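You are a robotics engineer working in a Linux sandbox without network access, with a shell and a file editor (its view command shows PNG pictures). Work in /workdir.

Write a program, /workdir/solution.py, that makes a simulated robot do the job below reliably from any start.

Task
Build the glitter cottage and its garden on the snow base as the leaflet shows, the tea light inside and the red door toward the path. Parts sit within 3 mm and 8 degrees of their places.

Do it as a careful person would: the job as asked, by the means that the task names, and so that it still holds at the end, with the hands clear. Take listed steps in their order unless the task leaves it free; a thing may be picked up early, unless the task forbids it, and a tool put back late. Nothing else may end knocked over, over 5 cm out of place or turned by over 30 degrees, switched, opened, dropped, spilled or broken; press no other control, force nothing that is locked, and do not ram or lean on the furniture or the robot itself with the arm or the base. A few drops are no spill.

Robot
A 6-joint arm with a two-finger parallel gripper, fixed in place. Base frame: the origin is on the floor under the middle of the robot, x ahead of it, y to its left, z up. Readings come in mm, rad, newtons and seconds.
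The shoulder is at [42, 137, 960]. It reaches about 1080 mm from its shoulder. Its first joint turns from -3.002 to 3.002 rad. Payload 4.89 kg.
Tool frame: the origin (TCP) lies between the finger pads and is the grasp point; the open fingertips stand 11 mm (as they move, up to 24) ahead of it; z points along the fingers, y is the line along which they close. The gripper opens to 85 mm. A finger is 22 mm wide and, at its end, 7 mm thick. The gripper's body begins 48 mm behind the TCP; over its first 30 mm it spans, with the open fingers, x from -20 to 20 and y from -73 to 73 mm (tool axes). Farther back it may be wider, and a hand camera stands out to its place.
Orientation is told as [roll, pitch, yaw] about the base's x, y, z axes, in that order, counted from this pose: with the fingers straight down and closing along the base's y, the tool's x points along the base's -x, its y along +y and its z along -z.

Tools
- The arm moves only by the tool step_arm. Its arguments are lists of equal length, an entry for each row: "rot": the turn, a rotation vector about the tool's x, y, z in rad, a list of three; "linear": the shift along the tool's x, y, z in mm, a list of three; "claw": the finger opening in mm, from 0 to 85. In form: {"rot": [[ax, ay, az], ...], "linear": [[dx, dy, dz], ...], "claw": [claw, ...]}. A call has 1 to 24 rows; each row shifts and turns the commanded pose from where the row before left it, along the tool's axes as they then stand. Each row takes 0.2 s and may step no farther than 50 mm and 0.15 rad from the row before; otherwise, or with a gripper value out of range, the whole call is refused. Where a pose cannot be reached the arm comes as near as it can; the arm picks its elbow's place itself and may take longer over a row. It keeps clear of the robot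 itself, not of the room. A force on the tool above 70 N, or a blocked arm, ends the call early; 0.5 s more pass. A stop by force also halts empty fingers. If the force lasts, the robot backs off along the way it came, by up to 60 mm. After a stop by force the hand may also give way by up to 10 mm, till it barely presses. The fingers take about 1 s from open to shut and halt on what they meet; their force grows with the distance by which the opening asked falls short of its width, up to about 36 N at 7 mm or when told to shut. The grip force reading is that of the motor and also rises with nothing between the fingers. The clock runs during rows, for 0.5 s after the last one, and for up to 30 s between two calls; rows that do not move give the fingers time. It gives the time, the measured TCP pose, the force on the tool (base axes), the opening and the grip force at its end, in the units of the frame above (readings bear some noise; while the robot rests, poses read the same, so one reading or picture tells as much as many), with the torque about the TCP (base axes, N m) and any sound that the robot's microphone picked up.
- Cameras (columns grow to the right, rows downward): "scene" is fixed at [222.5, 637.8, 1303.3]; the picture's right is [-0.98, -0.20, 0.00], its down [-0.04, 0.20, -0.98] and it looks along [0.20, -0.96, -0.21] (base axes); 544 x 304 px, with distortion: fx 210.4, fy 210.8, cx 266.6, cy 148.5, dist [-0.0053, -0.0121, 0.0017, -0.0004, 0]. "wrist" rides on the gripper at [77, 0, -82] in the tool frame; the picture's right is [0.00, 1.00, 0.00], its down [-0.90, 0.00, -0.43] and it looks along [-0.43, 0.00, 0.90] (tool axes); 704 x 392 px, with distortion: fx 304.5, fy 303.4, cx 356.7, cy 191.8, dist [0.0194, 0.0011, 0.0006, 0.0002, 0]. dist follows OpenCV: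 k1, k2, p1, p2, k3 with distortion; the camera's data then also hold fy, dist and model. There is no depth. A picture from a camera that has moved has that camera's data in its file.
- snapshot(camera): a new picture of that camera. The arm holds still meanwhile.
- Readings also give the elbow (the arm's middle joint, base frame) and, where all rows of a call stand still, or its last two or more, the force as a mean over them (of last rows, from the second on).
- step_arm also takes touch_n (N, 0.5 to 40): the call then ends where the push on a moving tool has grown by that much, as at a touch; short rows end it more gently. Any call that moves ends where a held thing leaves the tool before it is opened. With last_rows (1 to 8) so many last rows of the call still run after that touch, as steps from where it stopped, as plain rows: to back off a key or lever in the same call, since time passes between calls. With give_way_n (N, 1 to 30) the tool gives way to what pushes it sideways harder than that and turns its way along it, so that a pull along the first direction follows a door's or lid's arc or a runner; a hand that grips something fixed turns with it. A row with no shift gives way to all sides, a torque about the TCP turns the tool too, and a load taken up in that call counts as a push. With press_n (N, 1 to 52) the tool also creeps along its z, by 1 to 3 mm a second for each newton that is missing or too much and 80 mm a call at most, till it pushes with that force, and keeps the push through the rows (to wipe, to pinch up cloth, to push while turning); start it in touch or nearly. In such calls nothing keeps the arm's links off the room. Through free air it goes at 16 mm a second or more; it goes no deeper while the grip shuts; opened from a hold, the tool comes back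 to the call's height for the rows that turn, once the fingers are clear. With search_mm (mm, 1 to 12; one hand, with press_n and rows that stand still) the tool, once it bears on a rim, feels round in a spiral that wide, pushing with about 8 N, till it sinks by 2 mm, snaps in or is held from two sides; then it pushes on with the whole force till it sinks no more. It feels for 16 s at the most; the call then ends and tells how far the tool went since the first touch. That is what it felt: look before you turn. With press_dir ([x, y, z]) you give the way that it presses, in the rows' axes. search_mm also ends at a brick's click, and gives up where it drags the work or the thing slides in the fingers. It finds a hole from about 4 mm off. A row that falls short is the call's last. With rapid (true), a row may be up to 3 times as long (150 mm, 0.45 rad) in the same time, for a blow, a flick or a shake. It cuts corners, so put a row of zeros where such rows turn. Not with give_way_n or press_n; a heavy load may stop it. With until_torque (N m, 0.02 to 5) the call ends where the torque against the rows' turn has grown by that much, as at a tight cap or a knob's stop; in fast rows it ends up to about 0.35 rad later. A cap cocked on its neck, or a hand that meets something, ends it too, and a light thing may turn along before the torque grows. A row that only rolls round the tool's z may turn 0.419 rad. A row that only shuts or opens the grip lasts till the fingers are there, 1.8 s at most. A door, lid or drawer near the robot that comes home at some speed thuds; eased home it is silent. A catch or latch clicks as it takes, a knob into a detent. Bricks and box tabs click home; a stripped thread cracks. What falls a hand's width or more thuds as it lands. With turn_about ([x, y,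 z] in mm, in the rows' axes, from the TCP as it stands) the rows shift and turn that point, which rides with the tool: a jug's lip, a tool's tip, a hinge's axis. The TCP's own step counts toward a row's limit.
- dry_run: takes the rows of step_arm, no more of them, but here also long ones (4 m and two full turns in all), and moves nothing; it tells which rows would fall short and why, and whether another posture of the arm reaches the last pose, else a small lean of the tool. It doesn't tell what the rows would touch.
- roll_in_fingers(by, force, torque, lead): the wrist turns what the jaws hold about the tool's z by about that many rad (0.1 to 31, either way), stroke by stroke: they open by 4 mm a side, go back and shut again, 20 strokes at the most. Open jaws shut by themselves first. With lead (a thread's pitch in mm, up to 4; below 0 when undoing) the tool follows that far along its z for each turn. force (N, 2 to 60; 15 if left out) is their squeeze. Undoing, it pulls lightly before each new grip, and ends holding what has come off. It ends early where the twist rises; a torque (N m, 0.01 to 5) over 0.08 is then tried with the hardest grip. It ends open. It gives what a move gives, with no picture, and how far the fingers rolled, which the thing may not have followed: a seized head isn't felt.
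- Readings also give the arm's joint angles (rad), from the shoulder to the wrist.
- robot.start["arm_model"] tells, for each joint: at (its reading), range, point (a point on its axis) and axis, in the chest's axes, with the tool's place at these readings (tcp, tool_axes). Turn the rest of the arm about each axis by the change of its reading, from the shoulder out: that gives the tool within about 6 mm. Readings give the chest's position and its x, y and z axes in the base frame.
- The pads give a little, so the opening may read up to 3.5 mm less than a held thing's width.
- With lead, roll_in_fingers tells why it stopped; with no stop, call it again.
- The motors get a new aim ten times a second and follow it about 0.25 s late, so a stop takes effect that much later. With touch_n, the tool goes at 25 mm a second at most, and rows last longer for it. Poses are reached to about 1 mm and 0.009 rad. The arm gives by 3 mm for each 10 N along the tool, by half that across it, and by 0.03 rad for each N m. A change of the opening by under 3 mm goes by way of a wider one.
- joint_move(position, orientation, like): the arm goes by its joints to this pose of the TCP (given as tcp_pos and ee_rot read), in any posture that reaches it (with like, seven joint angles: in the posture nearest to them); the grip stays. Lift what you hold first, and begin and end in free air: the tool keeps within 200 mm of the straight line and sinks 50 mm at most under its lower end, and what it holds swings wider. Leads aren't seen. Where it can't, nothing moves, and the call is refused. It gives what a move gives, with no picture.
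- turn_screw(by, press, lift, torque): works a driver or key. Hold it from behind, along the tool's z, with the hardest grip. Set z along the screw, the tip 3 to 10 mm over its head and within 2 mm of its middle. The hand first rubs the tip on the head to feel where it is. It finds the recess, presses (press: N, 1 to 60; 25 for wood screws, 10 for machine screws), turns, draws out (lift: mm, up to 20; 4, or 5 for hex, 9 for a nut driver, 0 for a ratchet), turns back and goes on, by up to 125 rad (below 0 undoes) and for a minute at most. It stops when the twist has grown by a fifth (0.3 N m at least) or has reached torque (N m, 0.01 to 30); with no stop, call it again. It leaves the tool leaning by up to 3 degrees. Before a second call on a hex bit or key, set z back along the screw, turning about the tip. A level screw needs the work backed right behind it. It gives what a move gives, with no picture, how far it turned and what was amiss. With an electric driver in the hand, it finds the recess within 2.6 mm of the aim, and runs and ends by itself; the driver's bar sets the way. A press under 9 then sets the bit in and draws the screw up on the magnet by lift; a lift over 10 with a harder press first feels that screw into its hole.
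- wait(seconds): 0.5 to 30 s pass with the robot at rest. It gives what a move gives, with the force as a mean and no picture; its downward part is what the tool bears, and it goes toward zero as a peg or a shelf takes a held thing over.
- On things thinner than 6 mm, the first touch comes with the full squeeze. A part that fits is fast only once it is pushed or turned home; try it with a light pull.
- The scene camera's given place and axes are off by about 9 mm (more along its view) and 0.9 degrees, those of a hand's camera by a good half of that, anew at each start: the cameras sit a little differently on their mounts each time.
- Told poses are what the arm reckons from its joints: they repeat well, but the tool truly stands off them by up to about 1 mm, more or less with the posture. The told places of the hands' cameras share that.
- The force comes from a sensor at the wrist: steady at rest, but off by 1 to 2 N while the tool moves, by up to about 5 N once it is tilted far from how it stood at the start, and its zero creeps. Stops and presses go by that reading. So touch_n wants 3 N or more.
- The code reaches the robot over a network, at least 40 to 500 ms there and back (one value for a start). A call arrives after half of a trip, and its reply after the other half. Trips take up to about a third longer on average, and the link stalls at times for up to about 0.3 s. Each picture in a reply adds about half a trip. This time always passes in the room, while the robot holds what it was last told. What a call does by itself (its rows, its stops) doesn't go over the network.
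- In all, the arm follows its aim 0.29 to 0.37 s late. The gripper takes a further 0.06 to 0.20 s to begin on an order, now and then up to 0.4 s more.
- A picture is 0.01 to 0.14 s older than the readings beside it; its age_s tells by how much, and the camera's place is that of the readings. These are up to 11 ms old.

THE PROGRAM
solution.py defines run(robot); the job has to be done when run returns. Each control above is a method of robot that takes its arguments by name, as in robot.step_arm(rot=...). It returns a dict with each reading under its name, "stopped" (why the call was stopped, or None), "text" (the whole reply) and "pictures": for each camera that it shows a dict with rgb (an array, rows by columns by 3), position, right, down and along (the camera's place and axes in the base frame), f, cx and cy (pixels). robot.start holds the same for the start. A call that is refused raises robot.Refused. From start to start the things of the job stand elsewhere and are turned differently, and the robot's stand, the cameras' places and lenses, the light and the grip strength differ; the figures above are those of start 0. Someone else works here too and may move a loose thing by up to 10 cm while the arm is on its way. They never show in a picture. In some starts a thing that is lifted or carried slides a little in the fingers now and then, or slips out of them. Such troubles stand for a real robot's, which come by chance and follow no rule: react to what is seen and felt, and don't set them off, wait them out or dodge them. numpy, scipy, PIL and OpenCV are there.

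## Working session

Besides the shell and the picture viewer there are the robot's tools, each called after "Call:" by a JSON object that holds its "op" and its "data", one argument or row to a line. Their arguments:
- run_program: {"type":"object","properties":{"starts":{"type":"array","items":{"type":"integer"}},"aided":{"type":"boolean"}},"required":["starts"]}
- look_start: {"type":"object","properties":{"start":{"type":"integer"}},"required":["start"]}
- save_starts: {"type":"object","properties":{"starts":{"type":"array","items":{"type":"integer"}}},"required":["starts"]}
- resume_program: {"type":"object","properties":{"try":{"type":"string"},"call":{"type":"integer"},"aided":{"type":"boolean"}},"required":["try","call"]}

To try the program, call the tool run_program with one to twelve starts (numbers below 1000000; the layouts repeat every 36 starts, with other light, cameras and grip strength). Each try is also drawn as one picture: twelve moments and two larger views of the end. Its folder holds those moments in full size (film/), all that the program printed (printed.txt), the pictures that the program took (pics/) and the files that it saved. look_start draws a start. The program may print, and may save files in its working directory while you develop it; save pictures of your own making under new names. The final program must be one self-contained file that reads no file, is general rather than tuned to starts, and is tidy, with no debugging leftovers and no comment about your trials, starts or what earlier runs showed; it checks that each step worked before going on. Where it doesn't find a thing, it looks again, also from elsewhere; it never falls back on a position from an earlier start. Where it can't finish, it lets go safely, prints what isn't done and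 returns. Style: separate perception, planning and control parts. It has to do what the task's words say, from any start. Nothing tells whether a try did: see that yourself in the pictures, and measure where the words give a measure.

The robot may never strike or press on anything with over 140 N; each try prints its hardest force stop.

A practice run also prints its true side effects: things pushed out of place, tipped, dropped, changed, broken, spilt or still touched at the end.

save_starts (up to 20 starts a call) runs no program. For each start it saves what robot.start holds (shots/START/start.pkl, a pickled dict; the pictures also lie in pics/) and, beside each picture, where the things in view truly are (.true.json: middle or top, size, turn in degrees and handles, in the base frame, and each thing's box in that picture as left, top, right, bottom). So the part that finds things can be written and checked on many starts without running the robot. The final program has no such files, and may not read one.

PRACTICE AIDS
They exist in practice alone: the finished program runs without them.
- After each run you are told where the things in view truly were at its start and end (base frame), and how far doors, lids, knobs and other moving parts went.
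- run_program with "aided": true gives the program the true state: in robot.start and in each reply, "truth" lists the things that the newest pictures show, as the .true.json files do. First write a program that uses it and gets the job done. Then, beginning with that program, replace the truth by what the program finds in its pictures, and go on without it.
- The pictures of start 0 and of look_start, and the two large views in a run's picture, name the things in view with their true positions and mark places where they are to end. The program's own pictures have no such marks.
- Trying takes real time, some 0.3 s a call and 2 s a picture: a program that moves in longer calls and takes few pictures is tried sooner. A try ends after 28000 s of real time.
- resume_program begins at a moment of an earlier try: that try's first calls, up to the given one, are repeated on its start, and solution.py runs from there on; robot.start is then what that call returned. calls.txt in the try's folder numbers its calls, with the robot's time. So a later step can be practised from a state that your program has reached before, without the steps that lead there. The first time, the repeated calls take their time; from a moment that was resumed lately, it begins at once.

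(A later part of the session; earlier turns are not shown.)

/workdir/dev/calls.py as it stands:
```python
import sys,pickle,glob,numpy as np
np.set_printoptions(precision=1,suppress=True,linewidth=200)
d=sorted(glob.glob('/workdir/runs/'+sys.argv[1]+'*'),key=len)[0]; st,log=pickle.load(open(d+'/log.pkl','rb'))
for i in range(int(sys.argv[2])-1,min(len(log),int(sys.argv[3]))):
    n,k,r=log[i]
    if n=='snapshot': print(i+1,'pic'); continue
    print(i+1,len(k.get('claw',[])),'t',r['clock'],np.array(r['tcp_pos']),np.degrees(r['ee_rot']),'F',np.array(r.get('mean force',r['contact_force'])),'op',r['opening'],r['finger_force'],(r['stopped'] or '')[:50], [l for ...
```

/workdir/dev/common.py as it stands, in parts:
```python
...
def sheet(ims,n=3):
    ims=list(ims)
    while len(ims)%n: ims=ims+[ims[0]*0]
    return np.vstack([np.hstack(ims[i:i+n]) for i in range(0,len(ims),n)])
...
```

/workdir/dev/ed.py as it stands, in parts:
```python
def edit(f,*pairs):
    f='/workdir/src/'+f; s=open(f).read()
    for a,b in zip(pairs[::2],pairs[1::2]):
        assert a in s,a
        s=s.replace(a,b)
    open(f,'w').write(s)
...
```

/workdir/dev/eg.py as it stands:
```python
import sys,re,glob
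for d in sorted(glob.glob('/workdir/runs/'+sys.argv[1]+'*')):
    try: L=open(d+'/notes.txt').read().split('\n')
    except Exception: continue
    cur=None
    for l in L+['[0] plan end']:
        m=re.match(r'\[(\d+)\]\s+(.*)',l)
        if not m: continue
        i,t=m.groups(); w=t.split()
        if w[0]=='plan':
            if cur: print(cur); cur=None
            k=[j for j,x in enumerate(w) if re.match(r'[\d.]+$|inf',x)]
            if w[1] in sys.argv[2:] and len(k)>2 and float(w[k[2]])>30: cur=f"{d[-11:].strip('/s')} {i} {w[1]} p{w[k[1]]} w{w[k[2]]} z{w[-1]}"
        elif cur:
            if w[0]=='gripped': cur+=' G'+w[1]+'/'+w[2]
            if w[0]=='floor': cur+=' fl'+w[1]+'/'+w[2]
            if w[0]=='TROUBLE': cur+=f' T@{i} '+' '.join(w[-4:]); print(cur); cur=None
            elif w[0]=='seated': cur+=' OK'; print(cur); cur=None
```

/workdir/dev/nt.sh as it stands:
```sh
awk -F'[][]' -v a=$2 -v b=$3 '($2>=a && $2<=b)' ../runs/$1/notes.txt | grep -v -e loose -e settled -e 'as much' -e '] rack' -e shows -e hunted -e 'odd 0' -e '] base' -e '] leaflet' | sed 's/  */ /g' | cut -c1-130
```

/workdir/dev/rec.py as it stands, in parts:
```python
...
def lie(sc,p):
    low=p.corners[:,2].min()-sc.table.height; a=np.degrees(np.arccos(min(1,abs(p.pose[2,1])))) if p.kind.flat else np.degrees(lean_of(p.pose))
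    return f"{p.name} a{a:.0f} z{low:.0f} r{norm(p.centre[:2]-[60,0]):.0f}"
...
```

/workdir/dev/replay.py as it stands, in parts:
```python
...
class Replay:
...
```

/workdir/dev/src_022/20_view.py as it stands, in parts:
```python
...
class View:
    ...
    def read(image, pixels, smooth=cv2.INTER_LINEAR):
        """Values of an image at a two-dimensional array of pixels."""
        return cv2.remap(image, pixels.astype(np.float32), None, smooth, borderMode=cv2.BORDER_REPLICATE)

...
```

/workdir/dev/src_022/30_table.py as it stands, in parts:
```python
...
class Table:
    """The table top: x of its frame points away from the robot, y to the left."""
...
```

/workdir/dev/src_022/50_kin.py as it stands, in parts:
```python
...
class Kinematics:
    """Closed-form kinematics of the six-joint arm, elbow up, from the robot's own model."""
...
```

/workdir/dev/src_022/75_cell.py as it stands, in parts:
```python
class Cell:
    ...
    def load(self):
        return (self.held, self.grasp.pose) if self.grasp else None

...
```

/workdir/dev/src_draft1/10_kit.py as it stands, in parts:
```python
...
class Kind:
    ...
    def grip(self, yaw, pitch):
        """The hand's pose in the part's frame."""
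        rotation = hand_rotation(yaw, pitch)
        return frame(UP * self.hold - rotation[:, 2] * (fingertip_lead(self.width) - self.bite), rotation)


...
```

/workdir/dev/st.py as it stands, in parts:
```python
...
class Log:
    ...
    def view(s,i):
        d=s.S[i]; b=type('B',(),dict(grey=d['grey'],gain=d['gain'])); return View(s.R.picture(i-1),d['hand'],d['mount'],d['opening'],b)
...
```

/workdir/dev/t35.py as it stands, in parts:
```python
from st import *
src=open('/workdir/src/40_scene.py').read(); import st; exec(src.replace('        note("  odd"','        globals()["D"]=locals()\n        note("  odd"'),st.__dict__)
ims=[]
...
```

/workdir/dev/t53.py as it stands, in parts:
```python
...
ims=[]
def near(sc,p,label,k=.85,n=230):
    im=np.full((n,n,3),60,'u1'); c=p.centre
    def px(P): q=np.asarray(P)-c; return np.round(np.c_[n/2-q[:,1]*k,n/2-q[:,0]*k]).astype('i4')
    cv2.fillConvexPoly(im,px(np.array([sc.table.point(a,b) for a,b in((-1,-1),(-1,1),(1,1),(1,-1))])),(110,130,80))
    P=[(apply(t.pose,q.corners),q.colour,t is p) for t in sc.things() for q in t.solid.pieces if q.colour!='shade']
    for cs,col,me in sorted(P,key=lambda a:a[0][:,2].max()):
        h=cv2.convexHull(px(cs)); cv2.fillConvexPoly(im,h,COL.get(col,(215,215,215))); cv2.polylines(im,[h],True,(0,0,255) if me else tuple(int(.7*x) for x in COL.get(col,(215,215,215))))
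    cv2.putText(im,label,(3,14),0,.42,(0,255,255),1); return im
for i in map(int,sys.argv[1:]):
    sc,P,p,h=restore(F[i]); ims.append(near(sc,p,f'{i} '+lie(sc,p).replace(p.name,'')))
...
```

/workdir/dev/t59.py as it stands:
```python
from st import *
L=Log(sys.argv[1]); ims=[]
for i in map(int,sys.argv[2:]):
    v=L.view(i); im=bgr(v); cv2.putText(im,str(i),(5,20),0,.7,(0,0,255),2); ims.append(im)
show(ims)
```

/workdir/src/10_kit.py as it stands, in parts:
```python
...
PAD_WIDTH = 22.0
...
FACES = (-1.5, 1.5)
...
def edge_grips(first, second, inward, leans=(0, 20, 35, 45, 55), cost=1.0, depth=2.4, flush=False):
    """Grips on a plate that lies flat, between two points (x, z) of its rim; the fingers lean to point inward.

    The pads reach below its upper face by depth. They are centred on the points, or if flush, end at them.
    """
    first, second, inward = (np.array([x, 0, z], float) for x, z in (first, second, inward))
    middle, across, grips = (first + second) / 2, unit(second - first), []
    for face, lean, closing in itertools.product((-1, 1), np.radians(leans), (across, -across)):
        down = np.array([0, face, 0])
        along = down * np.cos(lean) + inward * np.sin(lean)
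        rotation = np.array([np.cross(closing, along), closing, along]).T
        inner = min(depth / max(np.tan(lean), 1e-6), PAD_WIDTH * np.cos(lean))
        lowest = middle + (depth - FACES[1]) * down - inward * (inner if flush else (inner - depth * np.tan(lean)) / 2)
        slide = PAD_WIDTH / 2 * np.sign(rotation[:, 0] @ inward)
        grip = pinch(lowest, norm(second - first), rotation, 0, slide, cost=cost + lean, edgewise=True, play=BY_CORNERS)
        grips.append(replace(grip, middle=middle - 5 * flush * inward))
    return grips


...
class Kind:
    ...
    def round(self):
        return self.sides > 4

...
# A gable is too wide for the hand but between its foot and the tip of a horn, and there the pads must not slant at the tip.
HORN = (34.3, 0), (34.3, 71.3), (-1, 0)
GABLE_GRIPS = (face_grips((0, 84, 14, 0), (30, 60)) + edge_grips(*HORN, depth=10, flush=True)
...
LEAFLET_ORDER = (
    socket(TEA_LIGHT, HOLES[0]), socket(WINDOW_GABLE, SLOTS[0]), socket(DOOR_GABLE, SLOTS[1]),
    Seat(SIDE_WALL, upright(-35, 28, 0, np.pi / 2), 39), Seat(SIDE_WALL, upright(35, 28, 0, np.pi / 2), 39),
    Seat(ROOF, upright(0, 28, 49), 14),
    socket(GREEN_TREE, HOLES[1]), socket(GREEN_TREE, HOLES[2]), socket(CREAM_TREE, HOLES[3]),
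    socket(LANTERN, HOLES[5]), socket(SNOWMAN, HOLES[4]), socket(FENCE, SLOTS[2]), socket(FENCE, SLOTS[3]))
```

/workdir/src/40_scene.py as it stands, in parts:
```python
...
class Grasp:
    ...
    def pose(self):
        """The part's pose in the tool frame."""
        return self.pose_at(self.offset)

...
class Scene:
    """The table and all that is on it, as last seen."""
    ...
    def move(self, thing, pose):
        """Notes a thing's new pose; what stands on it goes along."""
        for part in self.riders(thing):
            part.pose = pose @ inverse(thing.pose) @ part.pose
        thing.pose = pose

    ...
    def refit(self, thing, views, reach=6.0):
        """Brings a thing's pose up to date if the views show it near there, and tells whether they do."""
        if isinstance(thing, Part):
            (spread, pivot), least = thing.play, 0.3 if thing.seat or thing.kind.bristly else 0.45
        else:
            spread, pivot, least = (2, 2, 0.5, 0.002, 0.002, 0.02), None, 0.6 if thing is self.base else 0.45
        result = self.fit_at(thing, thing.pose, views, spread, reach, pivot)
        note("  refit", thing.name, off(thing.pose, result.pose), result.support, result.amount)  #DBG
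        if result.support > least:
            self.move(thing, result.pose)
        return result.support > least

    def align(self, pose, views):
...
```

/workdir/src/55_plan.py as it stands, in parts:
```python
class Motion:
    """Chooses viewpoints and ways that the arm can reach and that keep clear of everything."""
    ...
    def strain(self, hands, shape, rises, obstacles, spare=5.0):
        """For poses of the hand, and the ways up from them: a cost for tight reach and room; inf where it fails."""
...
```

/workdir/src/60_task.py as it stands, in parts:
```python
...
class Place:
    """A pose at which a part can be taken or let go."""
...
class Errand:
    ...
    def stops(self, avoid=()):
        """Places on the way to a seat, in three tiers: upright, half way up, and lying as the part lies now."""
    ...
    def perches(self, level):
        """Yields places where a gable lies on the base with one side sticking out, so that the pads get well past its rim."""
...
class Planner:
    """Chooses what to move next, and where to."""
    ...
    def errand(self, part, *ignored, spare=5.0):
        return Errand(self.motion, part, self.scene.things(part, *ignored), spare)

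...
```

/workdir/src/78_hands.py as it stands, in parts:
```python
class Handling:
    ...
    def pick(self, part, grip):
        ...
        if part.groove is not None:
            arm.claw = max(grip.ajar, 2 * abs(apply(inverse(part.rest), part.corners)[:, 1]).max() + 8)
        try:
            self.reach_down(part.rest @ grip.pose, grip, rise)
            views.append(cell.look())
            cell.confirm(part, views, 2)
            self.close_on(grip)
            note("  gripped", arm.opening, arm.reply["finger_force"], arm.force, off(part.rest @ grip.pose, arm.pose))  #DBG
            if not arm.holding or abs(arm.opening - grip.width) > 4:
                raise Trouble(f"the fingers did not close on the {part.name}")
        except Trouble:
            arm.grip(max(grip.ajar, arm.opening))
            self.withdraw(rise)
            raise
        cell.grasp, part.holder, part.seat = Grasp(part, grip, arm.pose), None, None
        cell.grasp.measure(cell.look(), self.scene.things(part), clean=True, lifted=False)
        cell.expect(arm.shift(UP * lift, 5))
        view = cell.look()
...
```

View /workdir/view/a.png

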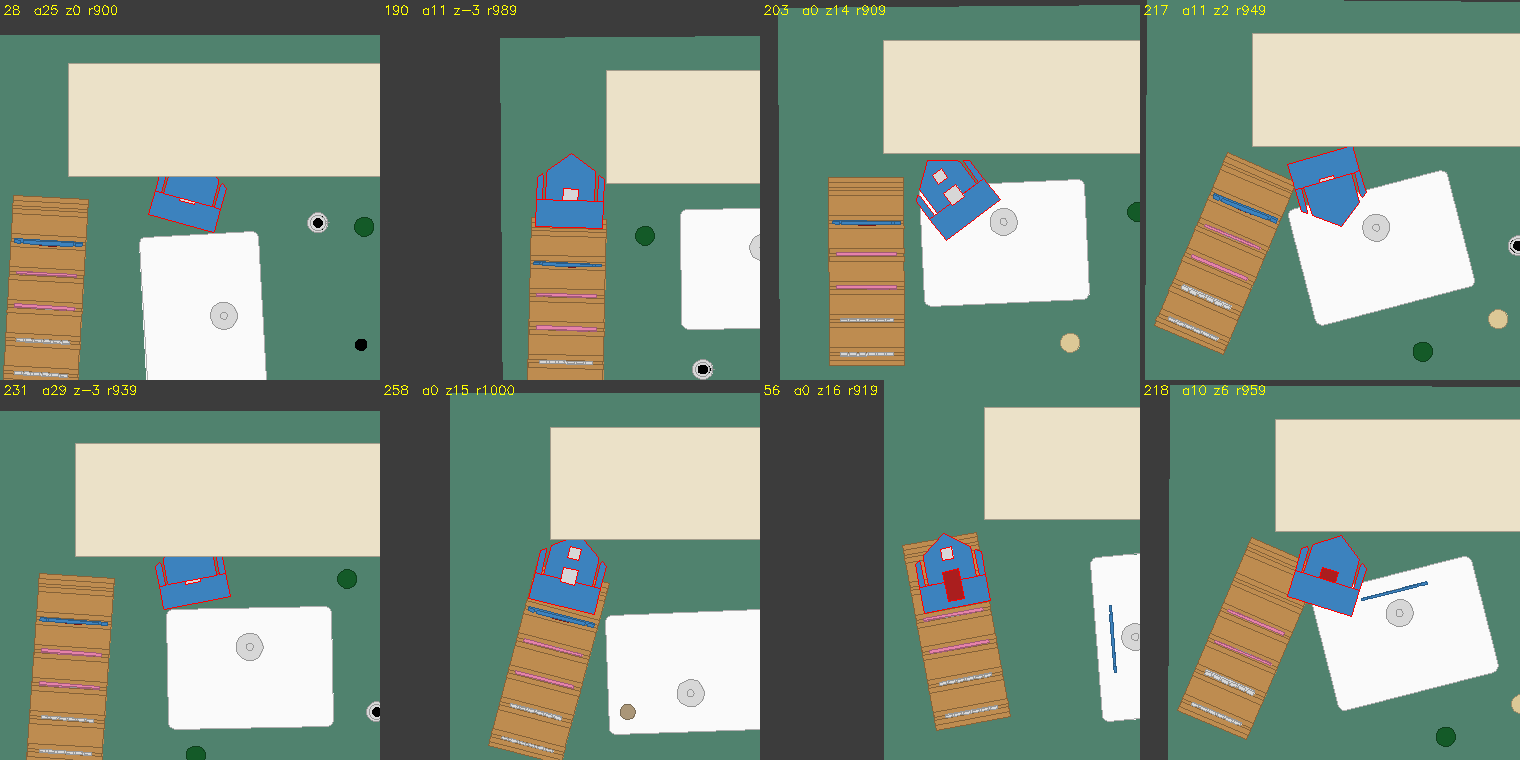

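Call:
{"op": "run_program", "data": {
  "starts": [3,5],
  "aided": true
}}

```text
start 3: the program ran to its end; ended at 1032 s after 415 calls; force stops 0; side effects: cottage front is still touched; picture: runs/024_start3/film.png
truly, at the start (base frame, mm): snow base middle [714.0, -151.0, 757.0], turned -88.0 degrees; door gable middle [728.0, 80.0, 805.0], turned -96.0 degrees; window gable middle [776.0, 76.0, 805.0], turned -96.0 degrees; side wall middle [644.0, 89.0, 784.0], turned -96.0 degrees; picket fence middle [555.0, 98.0, 773.0], turned -96.0 degrees; side wall middle [687.0, 84.0, 784.0], turned -96.0 degrees; picket fence middle [599.0, 93.0, 773.0], turned -96.0 degrees; snowy roof middle [666.0, -350.0, 785.0], turned -76.0 degrees; battery tea light middle [565.0, -302.0, 767.0], turned -44.0 degrees; green brush tree middle [794.0, -449.0, 783.0], turned -148.0 degrees; green brush tree middle [763.0, -298.0, 783.0], turned -90.0 degrees; cream brush tree middle [714.0, -471.0, 783.0], turned -83.0 degrees; toy snowman middle [554.0, -106.0, 777.0], turned -173.0 degrees; toy lantern post middle [539.0, -420.0, 782.0], turned -93.0 degrees; slotted drying rack middle [665.0, 87.0, 758.0], turned -96.0 degrees; cottage leaflet middle [909.0, -160.0, 883.0], turned -90.0 degrees
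truly, at the end (base frame, mm): snow base middle [714.0, -151.0, 757.0], turned -88.0 degrees; door gable middle [735.0, 81.0, 865.0], turned 86.0 degrees; window gable middle [769.0, -150.0, 804.0], turned 92.0 degrees; side wall middle [644.0, 89.0, 784.0], turned -95.0 degrees; picket fence middle [556.0, 97.0, 773.0], turned -95.0 degrees; side wall middle [688.0, 84.0, 784.0], turned -95.0 degrees; picket fence middle [600.0, 93.0, 773.0], turned -95.0 degrees; snowy roof middle [666.0, -350.0, 785.0], turned -76.0 degrees; green brush tree middle [794.0, -449.0, 783.0], turned -148.0 degrees; slotted drying rack middle [666.0, 86.0, 758.0], turned -95.0 degrees; cottage leaflet middle [909.0, -160.0, 883.0], turned -90.0 degrees
        ^^^^^^^^^^^^^^^^^^^^^^^^^^^^^^^^^^^^^^^^^^^^
KeyboardInterrupt: too many troubles

cpu 172

start 5: the program ran to its end; ended at 1261 s after 518 calls; force stops 0; side effects: none; picture: runs/024_start5/film.png
truly, at the start (base frame, mm): snow base middle [758.0, -150.0, 757.0], turned -85.0 degrees; door gable middle [763.0, 128.0, 805.0], turned -92.0 degrees; window gable middle [810.0, 126.0, 805.0], turned -92.0 degrees; side wall middle [678.0, 132.0, 784.0], turned -92.0 degrees; picket fence middle [589.0, 135.0, 773.0], turned -92.0 degrees; side wall middle [722.0, 130.0, 784.0], turned -92.0 degrees; picket fence middle [633.0, 134.0, 773.0], turned -92.0 degrees; snowy roof middle [788.0, -422.0, 785.0], turned -83.0 degrees; battery tea light middle [744.0, 12.0, 767.0], turned -44.0 degrees; green brush tree middle [611.0, -14.0, 783.0], turned 117.0 degrees; green brush tree middle [607.0, -267.0, 783.0], turned 71.0 degrees; cream brush tree middle [619.0, -91.0, 783.0], turned -90.0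 degrees; toy snowman middle [609.0, -421.0, 777.0], turned -31.0 degrees; toy lantern post middle [579.0, -223.0, 782.0], turned -82.0 degrees; cottage leaflet middle [959.0, -110.0, 883.0], turned -90.0 degrees; slotted drying rack middle [699.0, 131.0, 758.0], turned -92.0 degrees
truly, at the end (base frame, mm): snow base middle [758.0, -150.0, 757.0], turned -85.0 degrees; door gable middle [760.0, -42.0, 767.0], turned -172.0 degrees; window gable middle [816.0, -144.0, 804.0], turned -85.0 degrees; side wall middle [675.0, 132.0, 784.0], turned -93.0 degrees; picket fence middle [587.0, 136.0, 773.0], turned -93.0 degrees; side wall middle [719.0, 130.0, 784.0], turned -93.0 degrees; picket fence middle [631.0, 134.0, 773.0], turned -93.0 degrees; snowy roof middle [788.0, -422.0, 785.0], turned -83.0 degrees; battery tea light middle [785.0, -147.0, 774.0], turned -177.0 degrees; green brush tree middle [611.0, -14.0, 783.0], turned 117.0 degrees; green brush tree middle [607.0, -267.0, 783.0], turned 71.0 degrees; cream brush tree middle [619.0, -91.0, 783.0], turned -90.0 degrees; toy snowman middle [609.0, -421.0, 777.0], turned -31.0 degrees; toy lantern post middle [579.0, -223.0, 782.0], turned -82.0 degrees; cottage leaflet middle [959.0, -110.0, 883.0], turned -90.0 degrees; slotted drying rack middle [697.0, 131.0, 758.0], turned -93.0 degrees
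Stopped: the arm finds no way to bring the door gable to its place.
Not done: the door gable is not in its place.
Not done: the side wall is not in its place.
Not done: the side wall is not in its place.
Not done: the roof is not in its place.
Not done: the green tree is not in its place.
Not done: the green tree is not in its place.
Not done: the cream tree is not in its place.
Not done: the lantern is not in its place.
Not done: the snowman is not in its place.
Not done: the fence is not in its place.
Not done: the fence is not in its place.
cpu 256
```

```bash
cd /workdir/dev; python brief.py 024 | cut -c1-2500; python eg.py 024 window door
```

```text
##### 024_start3
 |0 TL cal 0.99 |52 WG DROP@62 DROP@82 fallen@99(l1 r1.03) |135 DG DROP@145 fallen@163(l90 r1.71) <stage gable> p90 !!@174 left TROUBLE@176(fingers did not close on door gable) <stage gable> p90 <stage gable> p90 TROUBLE@215(fingers did not close on door gable) <stage gable> p90 !!@232 left TROUBLE@234(fingers did not close on door gable) <stage gable> p90 !!@252 left TROUBLE@254(fingers did not close on door gable) <stage gable> p90 refit?@283:0.00 TROUBLE@284(rack is not where it was) !!@286 left TROUBLE@286(door gable slipped out of fingers) fallen@303(l101 r1.64) <stage gable> p90 refit?@322:0.00 TROUBLE@323(rack is not where it was) <stage gable> p90 JAM@343 JAM@354 JAM@365 refit?@367:0.00 TROUBLE@368(rack is not where it was) <stage gable> p90 refit?@385:0.00 TROUBLE@386(rack is not where it was) <stage gable> p90 odd@397:303 TROUBLE@397(something on table has moved) <stage gable> p90 refit?@414:0.00 TROUBLE@415(rack is not where it was) TRACE@415
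##### 024_start5
 |0 TL cal 0.98 refit?@34:0.03 TROUBLE@34(tea light is not where it was) fallen@52(l0 r1.32) odd@55:46 |76 WG DROP@88 fallen@106(l90 r1.63) <stage gable> p90 JAM@136 JAM@150 p20 DROP@173 fallen@190(l99 r1.74) <stage gable> p90 TROUBLE@200(fingers did not close on window gable) <stage gable> p10 JAM@229 JAM@237 <stage gable> p90 <stage gable> p90 !!@278 left TROUBLE@278(window gable slipped out of fingers) fallen@295(l90 r0.96) <stage gable> p90 JAM@320 JAM@327 JAM@335 JAM@347 p20 odd@361:52 |384 DG p40 SLID@395 DROP@396 fallen@413(l90 r1.56) <push door gable [-30.91 8.28 0. ]> fallen@440(l90 r1.70) <push door gable [-11.31 11.31 0. ]> fallen@468(l73 r1.60) TROUBLE@468(arm finds no way to bring door gable to its place) TROUBLE@477(arm finds no way to bring door gable to its place) TROUBLE@485(arm finds no way to bring door gable to its place) TROUBLE@493(arm finds no way to bring door gable to its place) TROUBLE@501(arm finds no way to bring door gable to its place) TROUBLE@509(arm finds no way to bring door gable to its place) TROUBLE@517(arm finds no way to bring door gable to its place)
024_start3 163 door p90.00 w71.30 z766.88] fl7.93/-6.50 G64.80/0.10 T@176 on the door gable
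024_start3 185 door p90.00 w71.30 z768.02] fl7.03/-7.30 G71.30/9.30 OK
024_start3 204 door p90.00 w71.30 z799.41] G64.50/0.10 T@215 on the door gable
024_start3 224 door p90.00 w71.30 z] G64.50/0.10 T@234 on the door gable
024_start3 243 door p90.00 w71.30 z798.84] G64.50/0.20 T@254 on the door gable
024_start3 264 door p90.00 w71.30 z798.97] G71.30/19.80 T@284 not where it was
024_start3 303 door p90.00 w71.30 z798.69] G71.30/19.80 T@323 not where it was
024_start3 332 door p89.58 w71.30 z] T@368 not where it was
024_start3 377 door p89.74 w71.30 z798.76] T@386 not where it was
024_start3 394 door p89.71 w71.30 z799.17] T@397 the table has moved
024_start3 406 door p89.79 w71.30 z798.62] T@415 not where it was
024_start5 106 window p90.00 w71.30 z800.11] G71.30/10.90 OK
024_start5 190 window p90.00 w71.30 z765.84] G65.20/0.10 T@200 on the window gable
024_start5 247 window p90.00 w71.30 z765.91] G71.30/22.50 OK
024_start5 267 window p90.00 w71.30 z] G70.80/9.10 T@278 out of the fingers
024_start5 295 window p90.00 w71.30 z800.07] G71.30/9.80 OK
```

```bash
cd /workdir/dev && python calls.py 024_start3 208 215;  python calls.py 024_start3 268 284 | cut -c1-150; python calls.py 024_start5 194 198; python calls.py 024_start5 272 278; sh nt.sh 024_start3 204 215;  sh nt.sh 024_start5 120 160 | grep -e entry -e down -e rail -e seated;  sh nt.sh 024_start5 300 360 | grep -e entry -e down -e rail -e seated; timeout 100 python t59.py 024_start3 $(python - <<'EOF'
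import pickle
S=pickle.load(open('../runs/024_start3/states.pkl','rb')); print(*[min(k for k in S if k>=i) for i in (210,229,283,322)])
EOF
)
```

```text
208 pic
209 2 t 501.5 [600.8 -86.3 823.7] [   0.2   34.8 -178.1] F [-1.  -0.7 -0.2] op 84.3 0.1  []
210 7 t 504.4 [600.8 -86.4 778.8] [   0.2   34.9 -178.1] F [-1.   0.  -0.3] op 84.3 0.0  []
211 pic
212 3 t 506.4 [600.8 -86.4 778.9] [   0.2   34.8 -178.1] F [-1.  -0.3 -0.1] op 68.5 0.4  []
213 3 t 508.0 [600.7 -86.5 778.9] [  -0.4   34.9 -178.4] F [-1.3 -0.6  0.1] op 64.5 0.1  []
214 3 t 509.8 [600.7 -86.5 778.9] [  -0.4   34.9 -178.4] F [-1.2 -0.7  0. ] op 84.3 0.1  []
215 7 t 512.1 [600.4 -86.3 823.1] [  -0.4   34.9 -178.4] F [-0.6 -0.2 -0.4] op 84.3 0.2  []
268 2 t 675.0 [613.1 -94.9 822.8] [   0.7   35.1 -166.2] F [-1.3 -0.1 -0.3] op 84.3 0.1  []
269 7 t 677.8 [613.  -94.9 777.7] [   0.6   35.1 -166.2] F [-0.9 -0.6  0.1] op 84.3 0.0  []
270 pic
271 3 t 680.0 [613.1 -94.9 777.8] [   0.4   34.6 -166.3] F [-0.7 -0.5 -0. ] op 71.3 7.5  []
272 3 t 681.6 [613.  -95.  777.9] [   0.4   34.6 -166.3] F [-0.6 -0.5  0.3] op 71.3 19.8  []
273 pic
274 6 t 684.0 [612.8 -94.9 800.2] [   0.4   34.6 -166.3] F [-0.5 -0.7 -0.4] op 71.3 19.6  []
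275 pic
276 24 t 690.1 [718.8  48.3 886.8] [ 29.7 -49.  -38. ] F [-1.2 -1.5 -1.2] op 71.3 19.7  []
277 5 t 692.0 [718.7  67.  895.1] [ 17.3 -54.6 -19. ] F [-1.2 -0.5 -0.8] op 71.3 19.4  []
278 pic
279 2 t 693.7 [726.5  66.9 890.9] [ 17.3 -54.6 -19.5] F [-1.3 -0.9 -0.7] op 71.3 19.7  []
280 24 t 699.6 [728.1  66.9 864.7] [ 17.3 -54.7 -19.5] F [-1.5 -1.   0.1] op 71.3 20.0 stopped in row 24: the force on the tool changed b []
281 4 t 701.2 [729.2  66.5 869.4] [ 17.3 -54.6 -19.5] F [-1.5 -0.8 -0.9] op 71.3 19.9  []
282 3 t 702.7 [720.5  67.1 869.9] [ 16.3 -54.2 -18.7] F [-1.4 -0.6 -1. ] op 71.3 20.0  []
283 pic
284 7 t 705.2 [719.3  60.5 910.1] [ 16.3 -54.2 -18.7] F [-1.  -0.6 -0.4] op 71.3 19.6  []
194 2 t 461.2 [844.3  37.9 826.1] [ 9.5 -6.8  5.2] F [ 0.3 -0.1  0.1] op 85.3 0.0  []
195 7 t 463.9 [843.5  44.7 782.6] [ 9.5 -6.8  5.2] F [0.2 0.4 0.2] op 85.3 0.1  []
196 pic
197 3 t 465.9 [843.5  44.7 782.6] [ 9.5 -6.8  5.2] F [0.  0.2 0.1] op 68.4 0.0  []
198 3 t 467.3 [843.5  44.7 782.6] [ 9.5 -6.8  5.2] F [ 0.1  0.1 -0.1] op 65.2 0.1  []
272 pic
273 3 t 620.8 [757.8  -8.4 776.5] [ 0.1 35.  95.2] F [-1.1  2.7  1.1] op 70.8 9.1  []
274 pic
275 6 t 622.9 [757.6  -8.4 798.2] [ 0.1 35.  95.2] F [-1.4  2.7  0. ] op 70.8 9.0  []
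276 pic
277 24 t 629.3 [763.2  96.3 897.2] [-37.1 -25.9  36.3] F [-1.4  2.8  0.7] op 70.8 8.7  []
278 12 t 631.4 [757.3 131.8 914.2] [-26.8 -47.5  21.6] F [-1.8  3.4  0.1] op 67.9 0.1 stopped in row 8: the held thing left the tool; th []
[204] refit door gable (-0.99 -0.05 0.34 | 2 3 -6) 0.87 207.15
[204] seated (-0.99 -0.05 0.34 | 2 3 -6)
[204] plan door gable 3.73 90.00 71.30 [728.18 39.9 799.41]
[208] refit door gable (0.52 -0.46 -0.28 | -3 -3 0) 0.95 227.26
[211] refit door gable (0.13 -0.30 0.04 | -5 -1 6) 0.92 477.43
[213] gripped 64.50 0.10 [-1.26 -0.64 0.11] (0.02 0.50 -0.98 | 9 -3 7)
[215] TROUBLE the fingers did not close on the door gable 
[122] rail -0.80
[135] entry [0. 0.] 10.96 [0.49 0.24 1.37] 0
[136] down 10.45 [ 0.49 0.14 -0.13]
[150] entry [0. 0.6] 10.98 [-0.63 -0.35 3.36] 0
[157] entry [ 0. -0.6] 8.25 [-0.13 0.2 0.6 ] 0
[158] down 0.57 [-0.34 -1. 3.16]
[309] rail 0.83
[319] entry [0. 0.] 11.61 [ 0.17 -0.31 1.24] 0
[320] down 11.57 [-0.63 0.59 0.44]
[326] entry [0. 0.6] 11.26 [-0.81 -0.21 2.29] 0
[327] down 11.26 [-0.81 -0.41 2.29]
[334] entry [ 0. -0.6] 11.89 [ 0.49 -0.08 1.2 ] 0
[335] down 11.89 [0.39 0.52 1.3 ]
[346] entry [0. 1.2] 11.73 [-0.53 0.44 1.55] 0
[347] down 11.63 [-0.13 0.14 1.55]
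[354] entry [ 0. -1.2] 11.53 [ 0.15 -0.2 1.46] 0
[355] down 0.43 [-0.26 -0.32 4. ]
[358] seated (0.62 0.34 5.39 | -3 -189 2)
```

View /workdir/view/a.png

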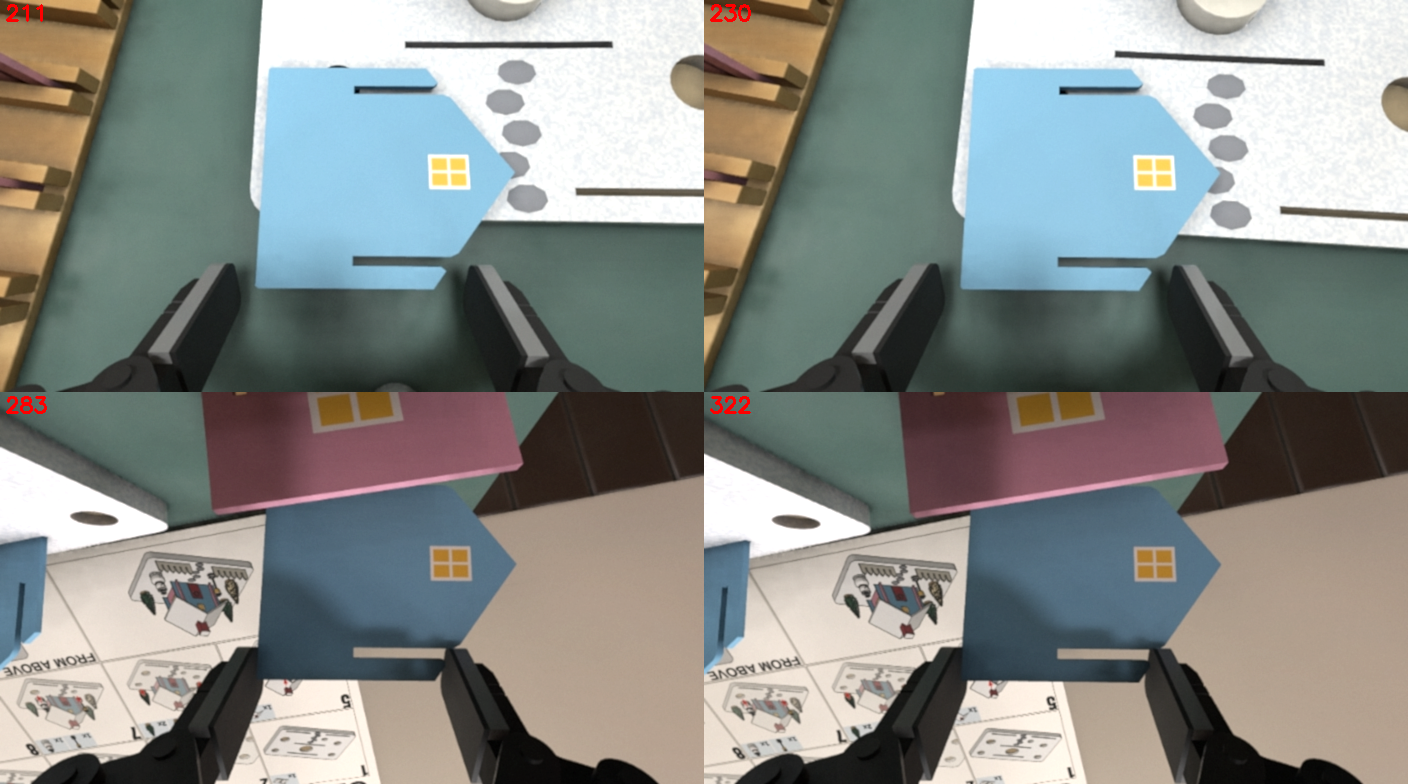

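```bash
cd /workdir/dev && export OMP_NUM_THREADS=1; cat > e.py <<'EOF'
from ed import *
edit('10_kit.py', "inner = min(depth / max(np.tan(lean), 1e-6), PAD_WIDTH * np.cos(lean))", "inner = min((depth - flush * FACES[1]) / max(np.tan(lean), 1e-6), PAD_WIDTH * np.cos(lean))",
 "HORN = (34.3, 0), (34.3, 71.3), (-1, 0)", "HORN = (33, 0), (33, 71.3), (-1, 0)", "middle - 5 * flush * inward", "middle - 6 * flush * inward")
edit('40_scene.py', '''            self.move(thing, result.pose)
        return result.support > least
''', '''            self.move(thing, result.pose)
        return result.support > least or thing is self.rack and result.amount < 60
''', '''        """Brings a thing's pose up to date if the views show it near there, and tells whether they do."""''',
'''        """Brings a thing's pose up to date if the views show it near there, and tells whether they do.

        The rack, which its plates may hide, also passes where too little of it is in view.
        """''')
edit('78_hands.py', '''            if not arm.holding or abs(arm.opening - grip.width) > 4:
''', '''            tolerance = 0.4 if grip.edgewise and len(part.tried_grips) < 4 else 4
            if not arm.holding or abs(arm.opening - grip.width) > tolerance:
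''')
EOF
python e.py; cd ..; sh dev/build.sh; cd dev; grep -h "refit rack" ../runs/024_start3/notes.txt | awk '{print $(NF-1),$NF}' | sort -k2 -n | head -12 | tr '\n' ';'; timeout 100 python t60.py | tail -8; sed -n 1,14p t53.py; cat > t62.py <<'EOF'
import rec
from rec import *
exec(open('t53.py').read().split('for i in map')[0].split('\n',1)[1])
import pickle
from replay import Replay
run=sys.argv[1]; R=Replay(run); S=pickle.load(open(R.dir+'/states.pkl','rb'))
for i in map(int,sys.argv[2:]):
    d=S[min(k for k in S if k>=i)]; sc=Scene(); sc.table=Table(*d['table']); big=[sc.base,sc.rack,sc.leaflet]
    for t,p in zip(big+sc.parts,d['poses']): t.pose=p
    for p,h,k in zip(sc.parts,d['holders'],d['seats']): p.holder=None if h is None else big[h]; p.seat=None if k is None else LEAFLET_ORDER[k]
    P=Planner(Motion(Kinematics(R.start),sc)); p=[q for q in sc.parts if q.pose is not None and not q.standing][0]; e=P.errand(p); here=Place(p.rest)
    for P.motion.brush in (0,9):
        here=Place(p.rest); print(i,lie(sc,p),[(row[0].width,round(row[0].cost,1)) for row in p.kind.rows if np.isfinite(e.strain(here,row)+np.array([g.cost for g in row])).any()],[len(t) for t in e.stops()], len(list(e.perches(p.pose[:3,:3]))))
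    ims.append(near(sc,p,f'{i} '+lie(sc,p).replace(p.name,''),.75,420))
cv2.imwrite('/workdir/view/a.png',sheet(ims,4))
EOF
timeout 200 python t62.py 024_start5 414 441 469
```

```text
3121 solution.py
0.00 0.00;0.00 0.00;0.00 0.00;0.00 1.80;0.00 2.00;0.80 3.75;0.73 3.76;1.00 3.76;1.00 3.76;0.83 4.55;0.97 76.65;0.97 77.63;[np.float64(1.0), np.float64(1.0)] [[33.0, 8.6], [55.0, 8.6]] [39.    0.   35.65]
[np.float64(1.349065850398866), np.float64(1.349065850398866)] [[33.0, 1.1], [53.6, 8.6]] [39.    0.   35.65]
[np.float64(1.6108652381980153), np.float64(1.6108652381980153)] [[27.1, -4.0], [45.1, 8.6]] [39.    0.   35.65]
[np.float64(1.7853981633974483), np.float64(1.7853981633974483)] [[25.9, -7.0], [41.4, 8.6]] [39.    0.   35.65]
[np.float64(1.9599310885968813), np.float64(1.9599310885968813)] [[26.3, -9.5], [38.9, 8.6]] [39.    0.   35.65]
[np.float64(2.0), np.float64(2.0)] [[33.0, 4.6], [55.0, 4.6]] [39.    0.   35.65]
[np.float64(2.349065850398866), np.float64(2.349065850398866)] [[24.7, -2.9], [45.3, 4.6]] [39.    0.   35.65]
[np.float64(3.0), np.float64(3.0)] [[33.0, 1.0], [55.0, 1.0]] [39.    0.   35.65]
from rec import *
ims=[]
def near(sc,p,label,k=.85,n=230):
    im=np.full((n,n,3),60,'u1'); c=p.centre
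    def px(P): q=np.asarray(P)-c; return np.round(np.c_[n/2-q[:,1]*k,n/2-q[:,0]*k]).astype('i4')
    cv2.fillConvexPoly(im,px(np.array([sc.table.point(a,b) for a,b in((-1,-1),(-1,1),(1,1),(1,-1))])),(110,130,80))
    P=[(apply(t.pose,q.corners),q.colour,t is p) for t in sc.things() for q in t.solid.pieces if q.colour!='shade']
    for cs,col,me in sorted(P,key=lambda a:a[0][:,2].max()):
        h=cv2.convexHull(px(cs)); cv2.fillConvexPoly(im,h,COL.get(col,(215,215,215))); cv2.polylines(im,[h],True,(0,0,255) if me else tuple(int(.7*x) for x in COL.get(col,(215,215,215))))
    cv2.putText(im,label,(3,14),0,.42,(0,255,255),1); return im
for i in map(int,sys.argv[1:]):
    sc,P,p,h=restore(F[i]); ims.append(near(sc,p,f'{i} '+lie(sc,p).replace(p.name,'')))
cv2.imwrite('/workdir/view/a.png',sheet(ims,7))
414 door gable a0 z14 r709 [] [2, 4, 48] 16
414 door gable a0 z14 r709 [] [2, 4, 48] 16
441 door gable a0 z14 r710 [] [2, 4, 48] 16
441 door gable a0 z14 r710 [] [2, 4, 48] 16
469 door gable a17 z0 r701 [] [2, 4, 48] 16
469 door gable a17 z0 r701 [] [2, 4, 48] 16
```

View /workdir/view/a.png

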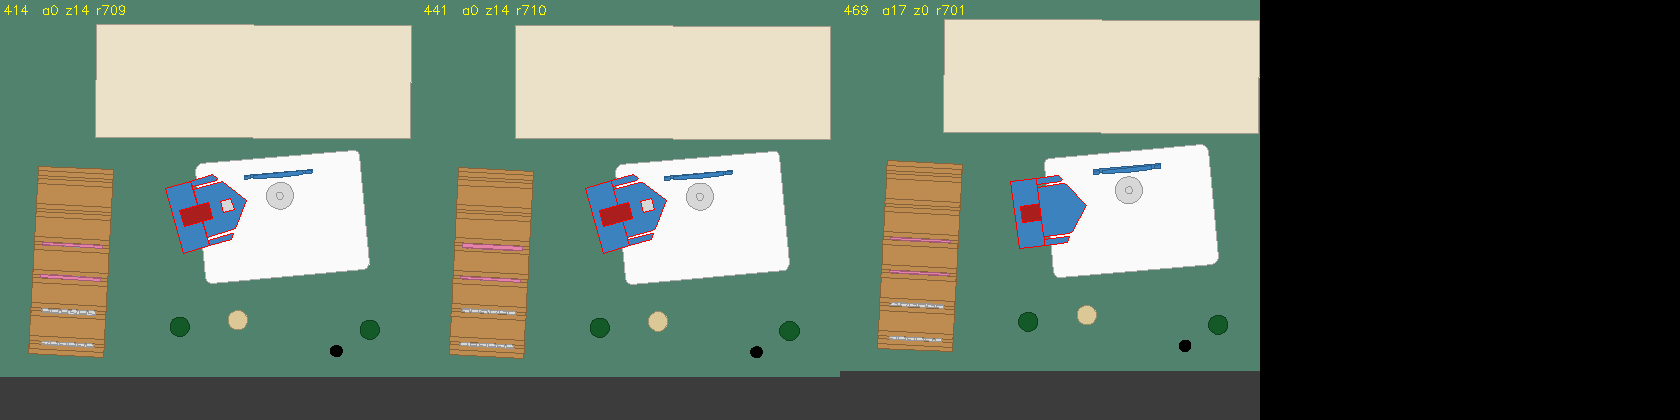

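```bash
cd /workdir; ls; wc -l src/*.py; cat dev/wrap.py; cat dev/t62.py
```

```text
dev
pics
runs
shots
solution.py
src
start0
view
   154 src/00_head.py
   426 src/10_kit.py
   118 src/20_view.py
   218 src/25_fit.py
    72 src/30_table.py
   125 src/35_search.py
   137 src/37_hunt.py
   444 src/40_scene.py
    70 src/50_kin.py
   168 src/55_plan.py
   378 src/60_task.py
   103 src/70_arm.py
   191 src/75_cell.py
   248 src/78_hands.py
   178 src/80_job.py
  3030 total


import pickle as _pk, time as _time, traceback as _tb
np.set_printoptions(precision=2, suppress=True, linewidth=200)
_LOG = []; _NOTES = []
def note(*a):
    _NOTES.append(f"[{len(_LOG)}] " + " ".join("%.2f" % x if isinstance(x, (float, np.floating)) else str(x) for x in a))
    if a[0] == "TROUBLE" and sum("TROUBLE" in n for n in _NOTES) >= _MOST: raise KeyboardInterrupt("too many troubles")
    if _ECHO: print(_NOTES[-1])
_ECHO = False; _MOST = 14
def off(a, b):
    s = as_six(inverse(a) @ b)
    return "(%.2f %.2f %.2f | %.0f %.0f %.0f)" % (*s[:3], *(1000 * s[3:]))
def _strip(r):
    r = dict(r); r["pictures"] = {k: {a: b for a, b in p.items() if a != "rgb"} for k, p in (r.get("pictures") or {}).items()}
    return r
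class _Rec:
    def __init__(s, r): s._r = r; s.start = r.start; s.Refused = r.Refused
    def __getattr__(s, n):
        def f(**k):
            r = getattr(s._r, n)(**k); _LOG.append((n, k, _strip(r)))
            if r.get("stopped") or r.get("sound"): note("   !!", r.get("stopped"), r.get("sound"))
            return r
        return f
_STATES = {}
def _state(c):
    sc = c.scene; big = [sc.base, sc.rack, sc.leaflet]; g = c.grasp; t = sc.table
    return dict(mount=c.arm.mount.copy(), hand=c.arm.pose, opening=c.arm.opening, grey=c.arm.view.grey, gain=c.arm.view.gain,
                table=t and (t.pose, t.half, t.walled_side, t.wall_gaps), poses=[x.pose for x in big + sc.parts],
                holders=[big.index(p.holder) if p.holder else None for p in sc.parts],
                seats=[LEAFLET_ORDER.index(p.seat) if p.seat else None for p in sc.parts],
                grasp=g and dict(part=sc.parts.index(g.part), grip=dict(vars(g.grip)), pose=g.pose, anchor=g.anchor), by=[f.name for f in _tb.extract_stack()[-6:-2]])
_look = Cell.look
def _look_noted(c):
    v = _look(c); _STATES[len(_LOG)] = _state(c); return v
Cell.look = _look_noted
_DROP = 0.0; _dropped = set(); _skip = set(); _rng = []
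_travel = Cell.travel
def _travel_dropping(c, goal):
    if not _rng: _rng.append(np.random.default_rng(int(abs(c.start["tcp_pos"][0] * 1000 + c.start["tcp_pos"][1] * 10)) + _SEED))
    if c.grasp and c.held not in _dropped and _tb.extract_stack()[-2].name == "put":
        _dropped.add(c.held)
        route = _rng[0].random() < _DROP and c.motion.route(c.arm.pose, goal, c.arm.opening, c.load)
        if route:
            k = int(_rng[0].integers(1, len(route))); c.go(route[:k], rest=0); note("DROP", c.held.name, c.held.centre)
            c.arm.claw = c.grasp.grip.width + 5; c.arm.follow(route[k:k + 3], rest=3); p = c.held; p.pose = c.arm.pose @ c.grasp.pose; c.grasp = None; c.scene.lose(p)
            raise Surprise(f"the {p.name} was dropped")
    _travel(c, goal)
Cell.travel = _travel_dropping
_FORCE_DRAG = 0; _dragged = set(); _fill = Job.fill
def _fill_dragging(j, seat):
    lying = [p for p in j.scene.parts if p.pose is not None and not p.holder and not p.standing and p not in _dragged]
    if lying and _FORCE_DRAG:
        _dragged.update(lying)
        push = j.planner.errand(lying[0]).push(); note("  plan push", push and push.shift)
        if push: j.surveyed = False; return j.handling.push(push)
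    return _fill(j, seat)
Job.fill = _fill_dragging
_build = Job.build
def _build_on(j):
    while True:
        r = _build(j)
        if not (r and _DROP and j.open_seats): return r
        s = j.open_seats[0]; i = LEAFLET_ORDER.index(s); note("SKIP", s.kind.name, r); print("SKIP", s.kind.name, r[:60])
        if j.cell.grasp: j.finish()
        _skip.update(LEAFLET_ORDER[i:6] if 0 < i < 3 else [s])
Job.build = _build_on
Job.open_seats = property(lambda j: [s for s in LEAFLET_ORDER if not j.scene.is_filled(s) and s not in _skip])
_inspect = Cell.inspect
Cell.inspect = lambda c: True if _skip else _inspect(c)
_SEED = 1
_GABLES = 2; _laid = {}; _put = Handling.put
def _put_dropping(h, place, goal):
    global _DROP
    part = h.cell.held
    if _GABLES:
        Job.PATIENCE = 45
        if place.seat and part.kind is SIDE_WALL: raise KeyboardInterrupt("done")
        _DROP = float(bool(place.seat) and "gable" in part.name and _laid.get(part, 0) < _GABLES)
        if _DROP: _laid[part] = _laid.get(part, 0) + 1; _dropped.discard(part)
    try: _put(h, place, goal)
    finally: _DROP *= not _GABLES
Handling.put = _put_dropping
_run = run
def run(robot):
    try: _run(_Rec(robot))
    except BaseException:
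        note(_tb.format_exc()); print(_tb.format_exc()[-90:])
    finally:
        _pk.dump((_strip(robot.start), _LOG), open("log.pkl", "wb")); _pk.dump(_STATES, open("states.pkl", "wb")); open("notes.txt", "w").write("\n".join(_NOTES) + "\n")
        print("cpu", round(_time.process_time()))
import rec
from rec import *
exec(open('t53.py').read().split('for i in map')[0].split('\n',1)[1])
import pickle
from replay import Replay
run=sys.argv[1]; R=Replay(run); S=pickle.load(open(R.dir+'/states.pkl','rb'))
for i in map(int,sys.argv[2:]):
    d=S[min(k for k in S if k>=i)]; sc=Scene(); sc.table=Table(*d['table']); big=[sc.base,sc.rack,sc.leaflet]
    for t,p in zip(big+sc.parts,d['poses']): t.pose=p
    for p,h,k in zip(sc.parts,d['holders'],d['seats']): p.holder=None if h is None else big[h]; p.seat=None if k is None else LEAFLET_ORDER[k]
    P=Planner(Motion(Kinematics(R.start),sc)); p=[q for q in sc.parts if q.pose is not None and not q.standing][0]; e=P.errand(p); here=Place(p.rest)
    for P.motion.brush in (0,9):
        here=Place(p.rest); print(i,lie(sc,p),[(row[0].width,round(row[0].cost,1)) for row in p.kind.rows if np.isfinite(e.strain(here,row)+np.array([g.cost for g in row])).any()],[len(t) for t in e.stops()], len(list(e.perches(p.pose[:3,:3]))))
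    ims.append(near(sc,p,f'{i} '+lie(sc,p).replace(p.name,''),.75,420))
cv2.imwrite('/workdir/view/a.png',sheet(ims,4))
```

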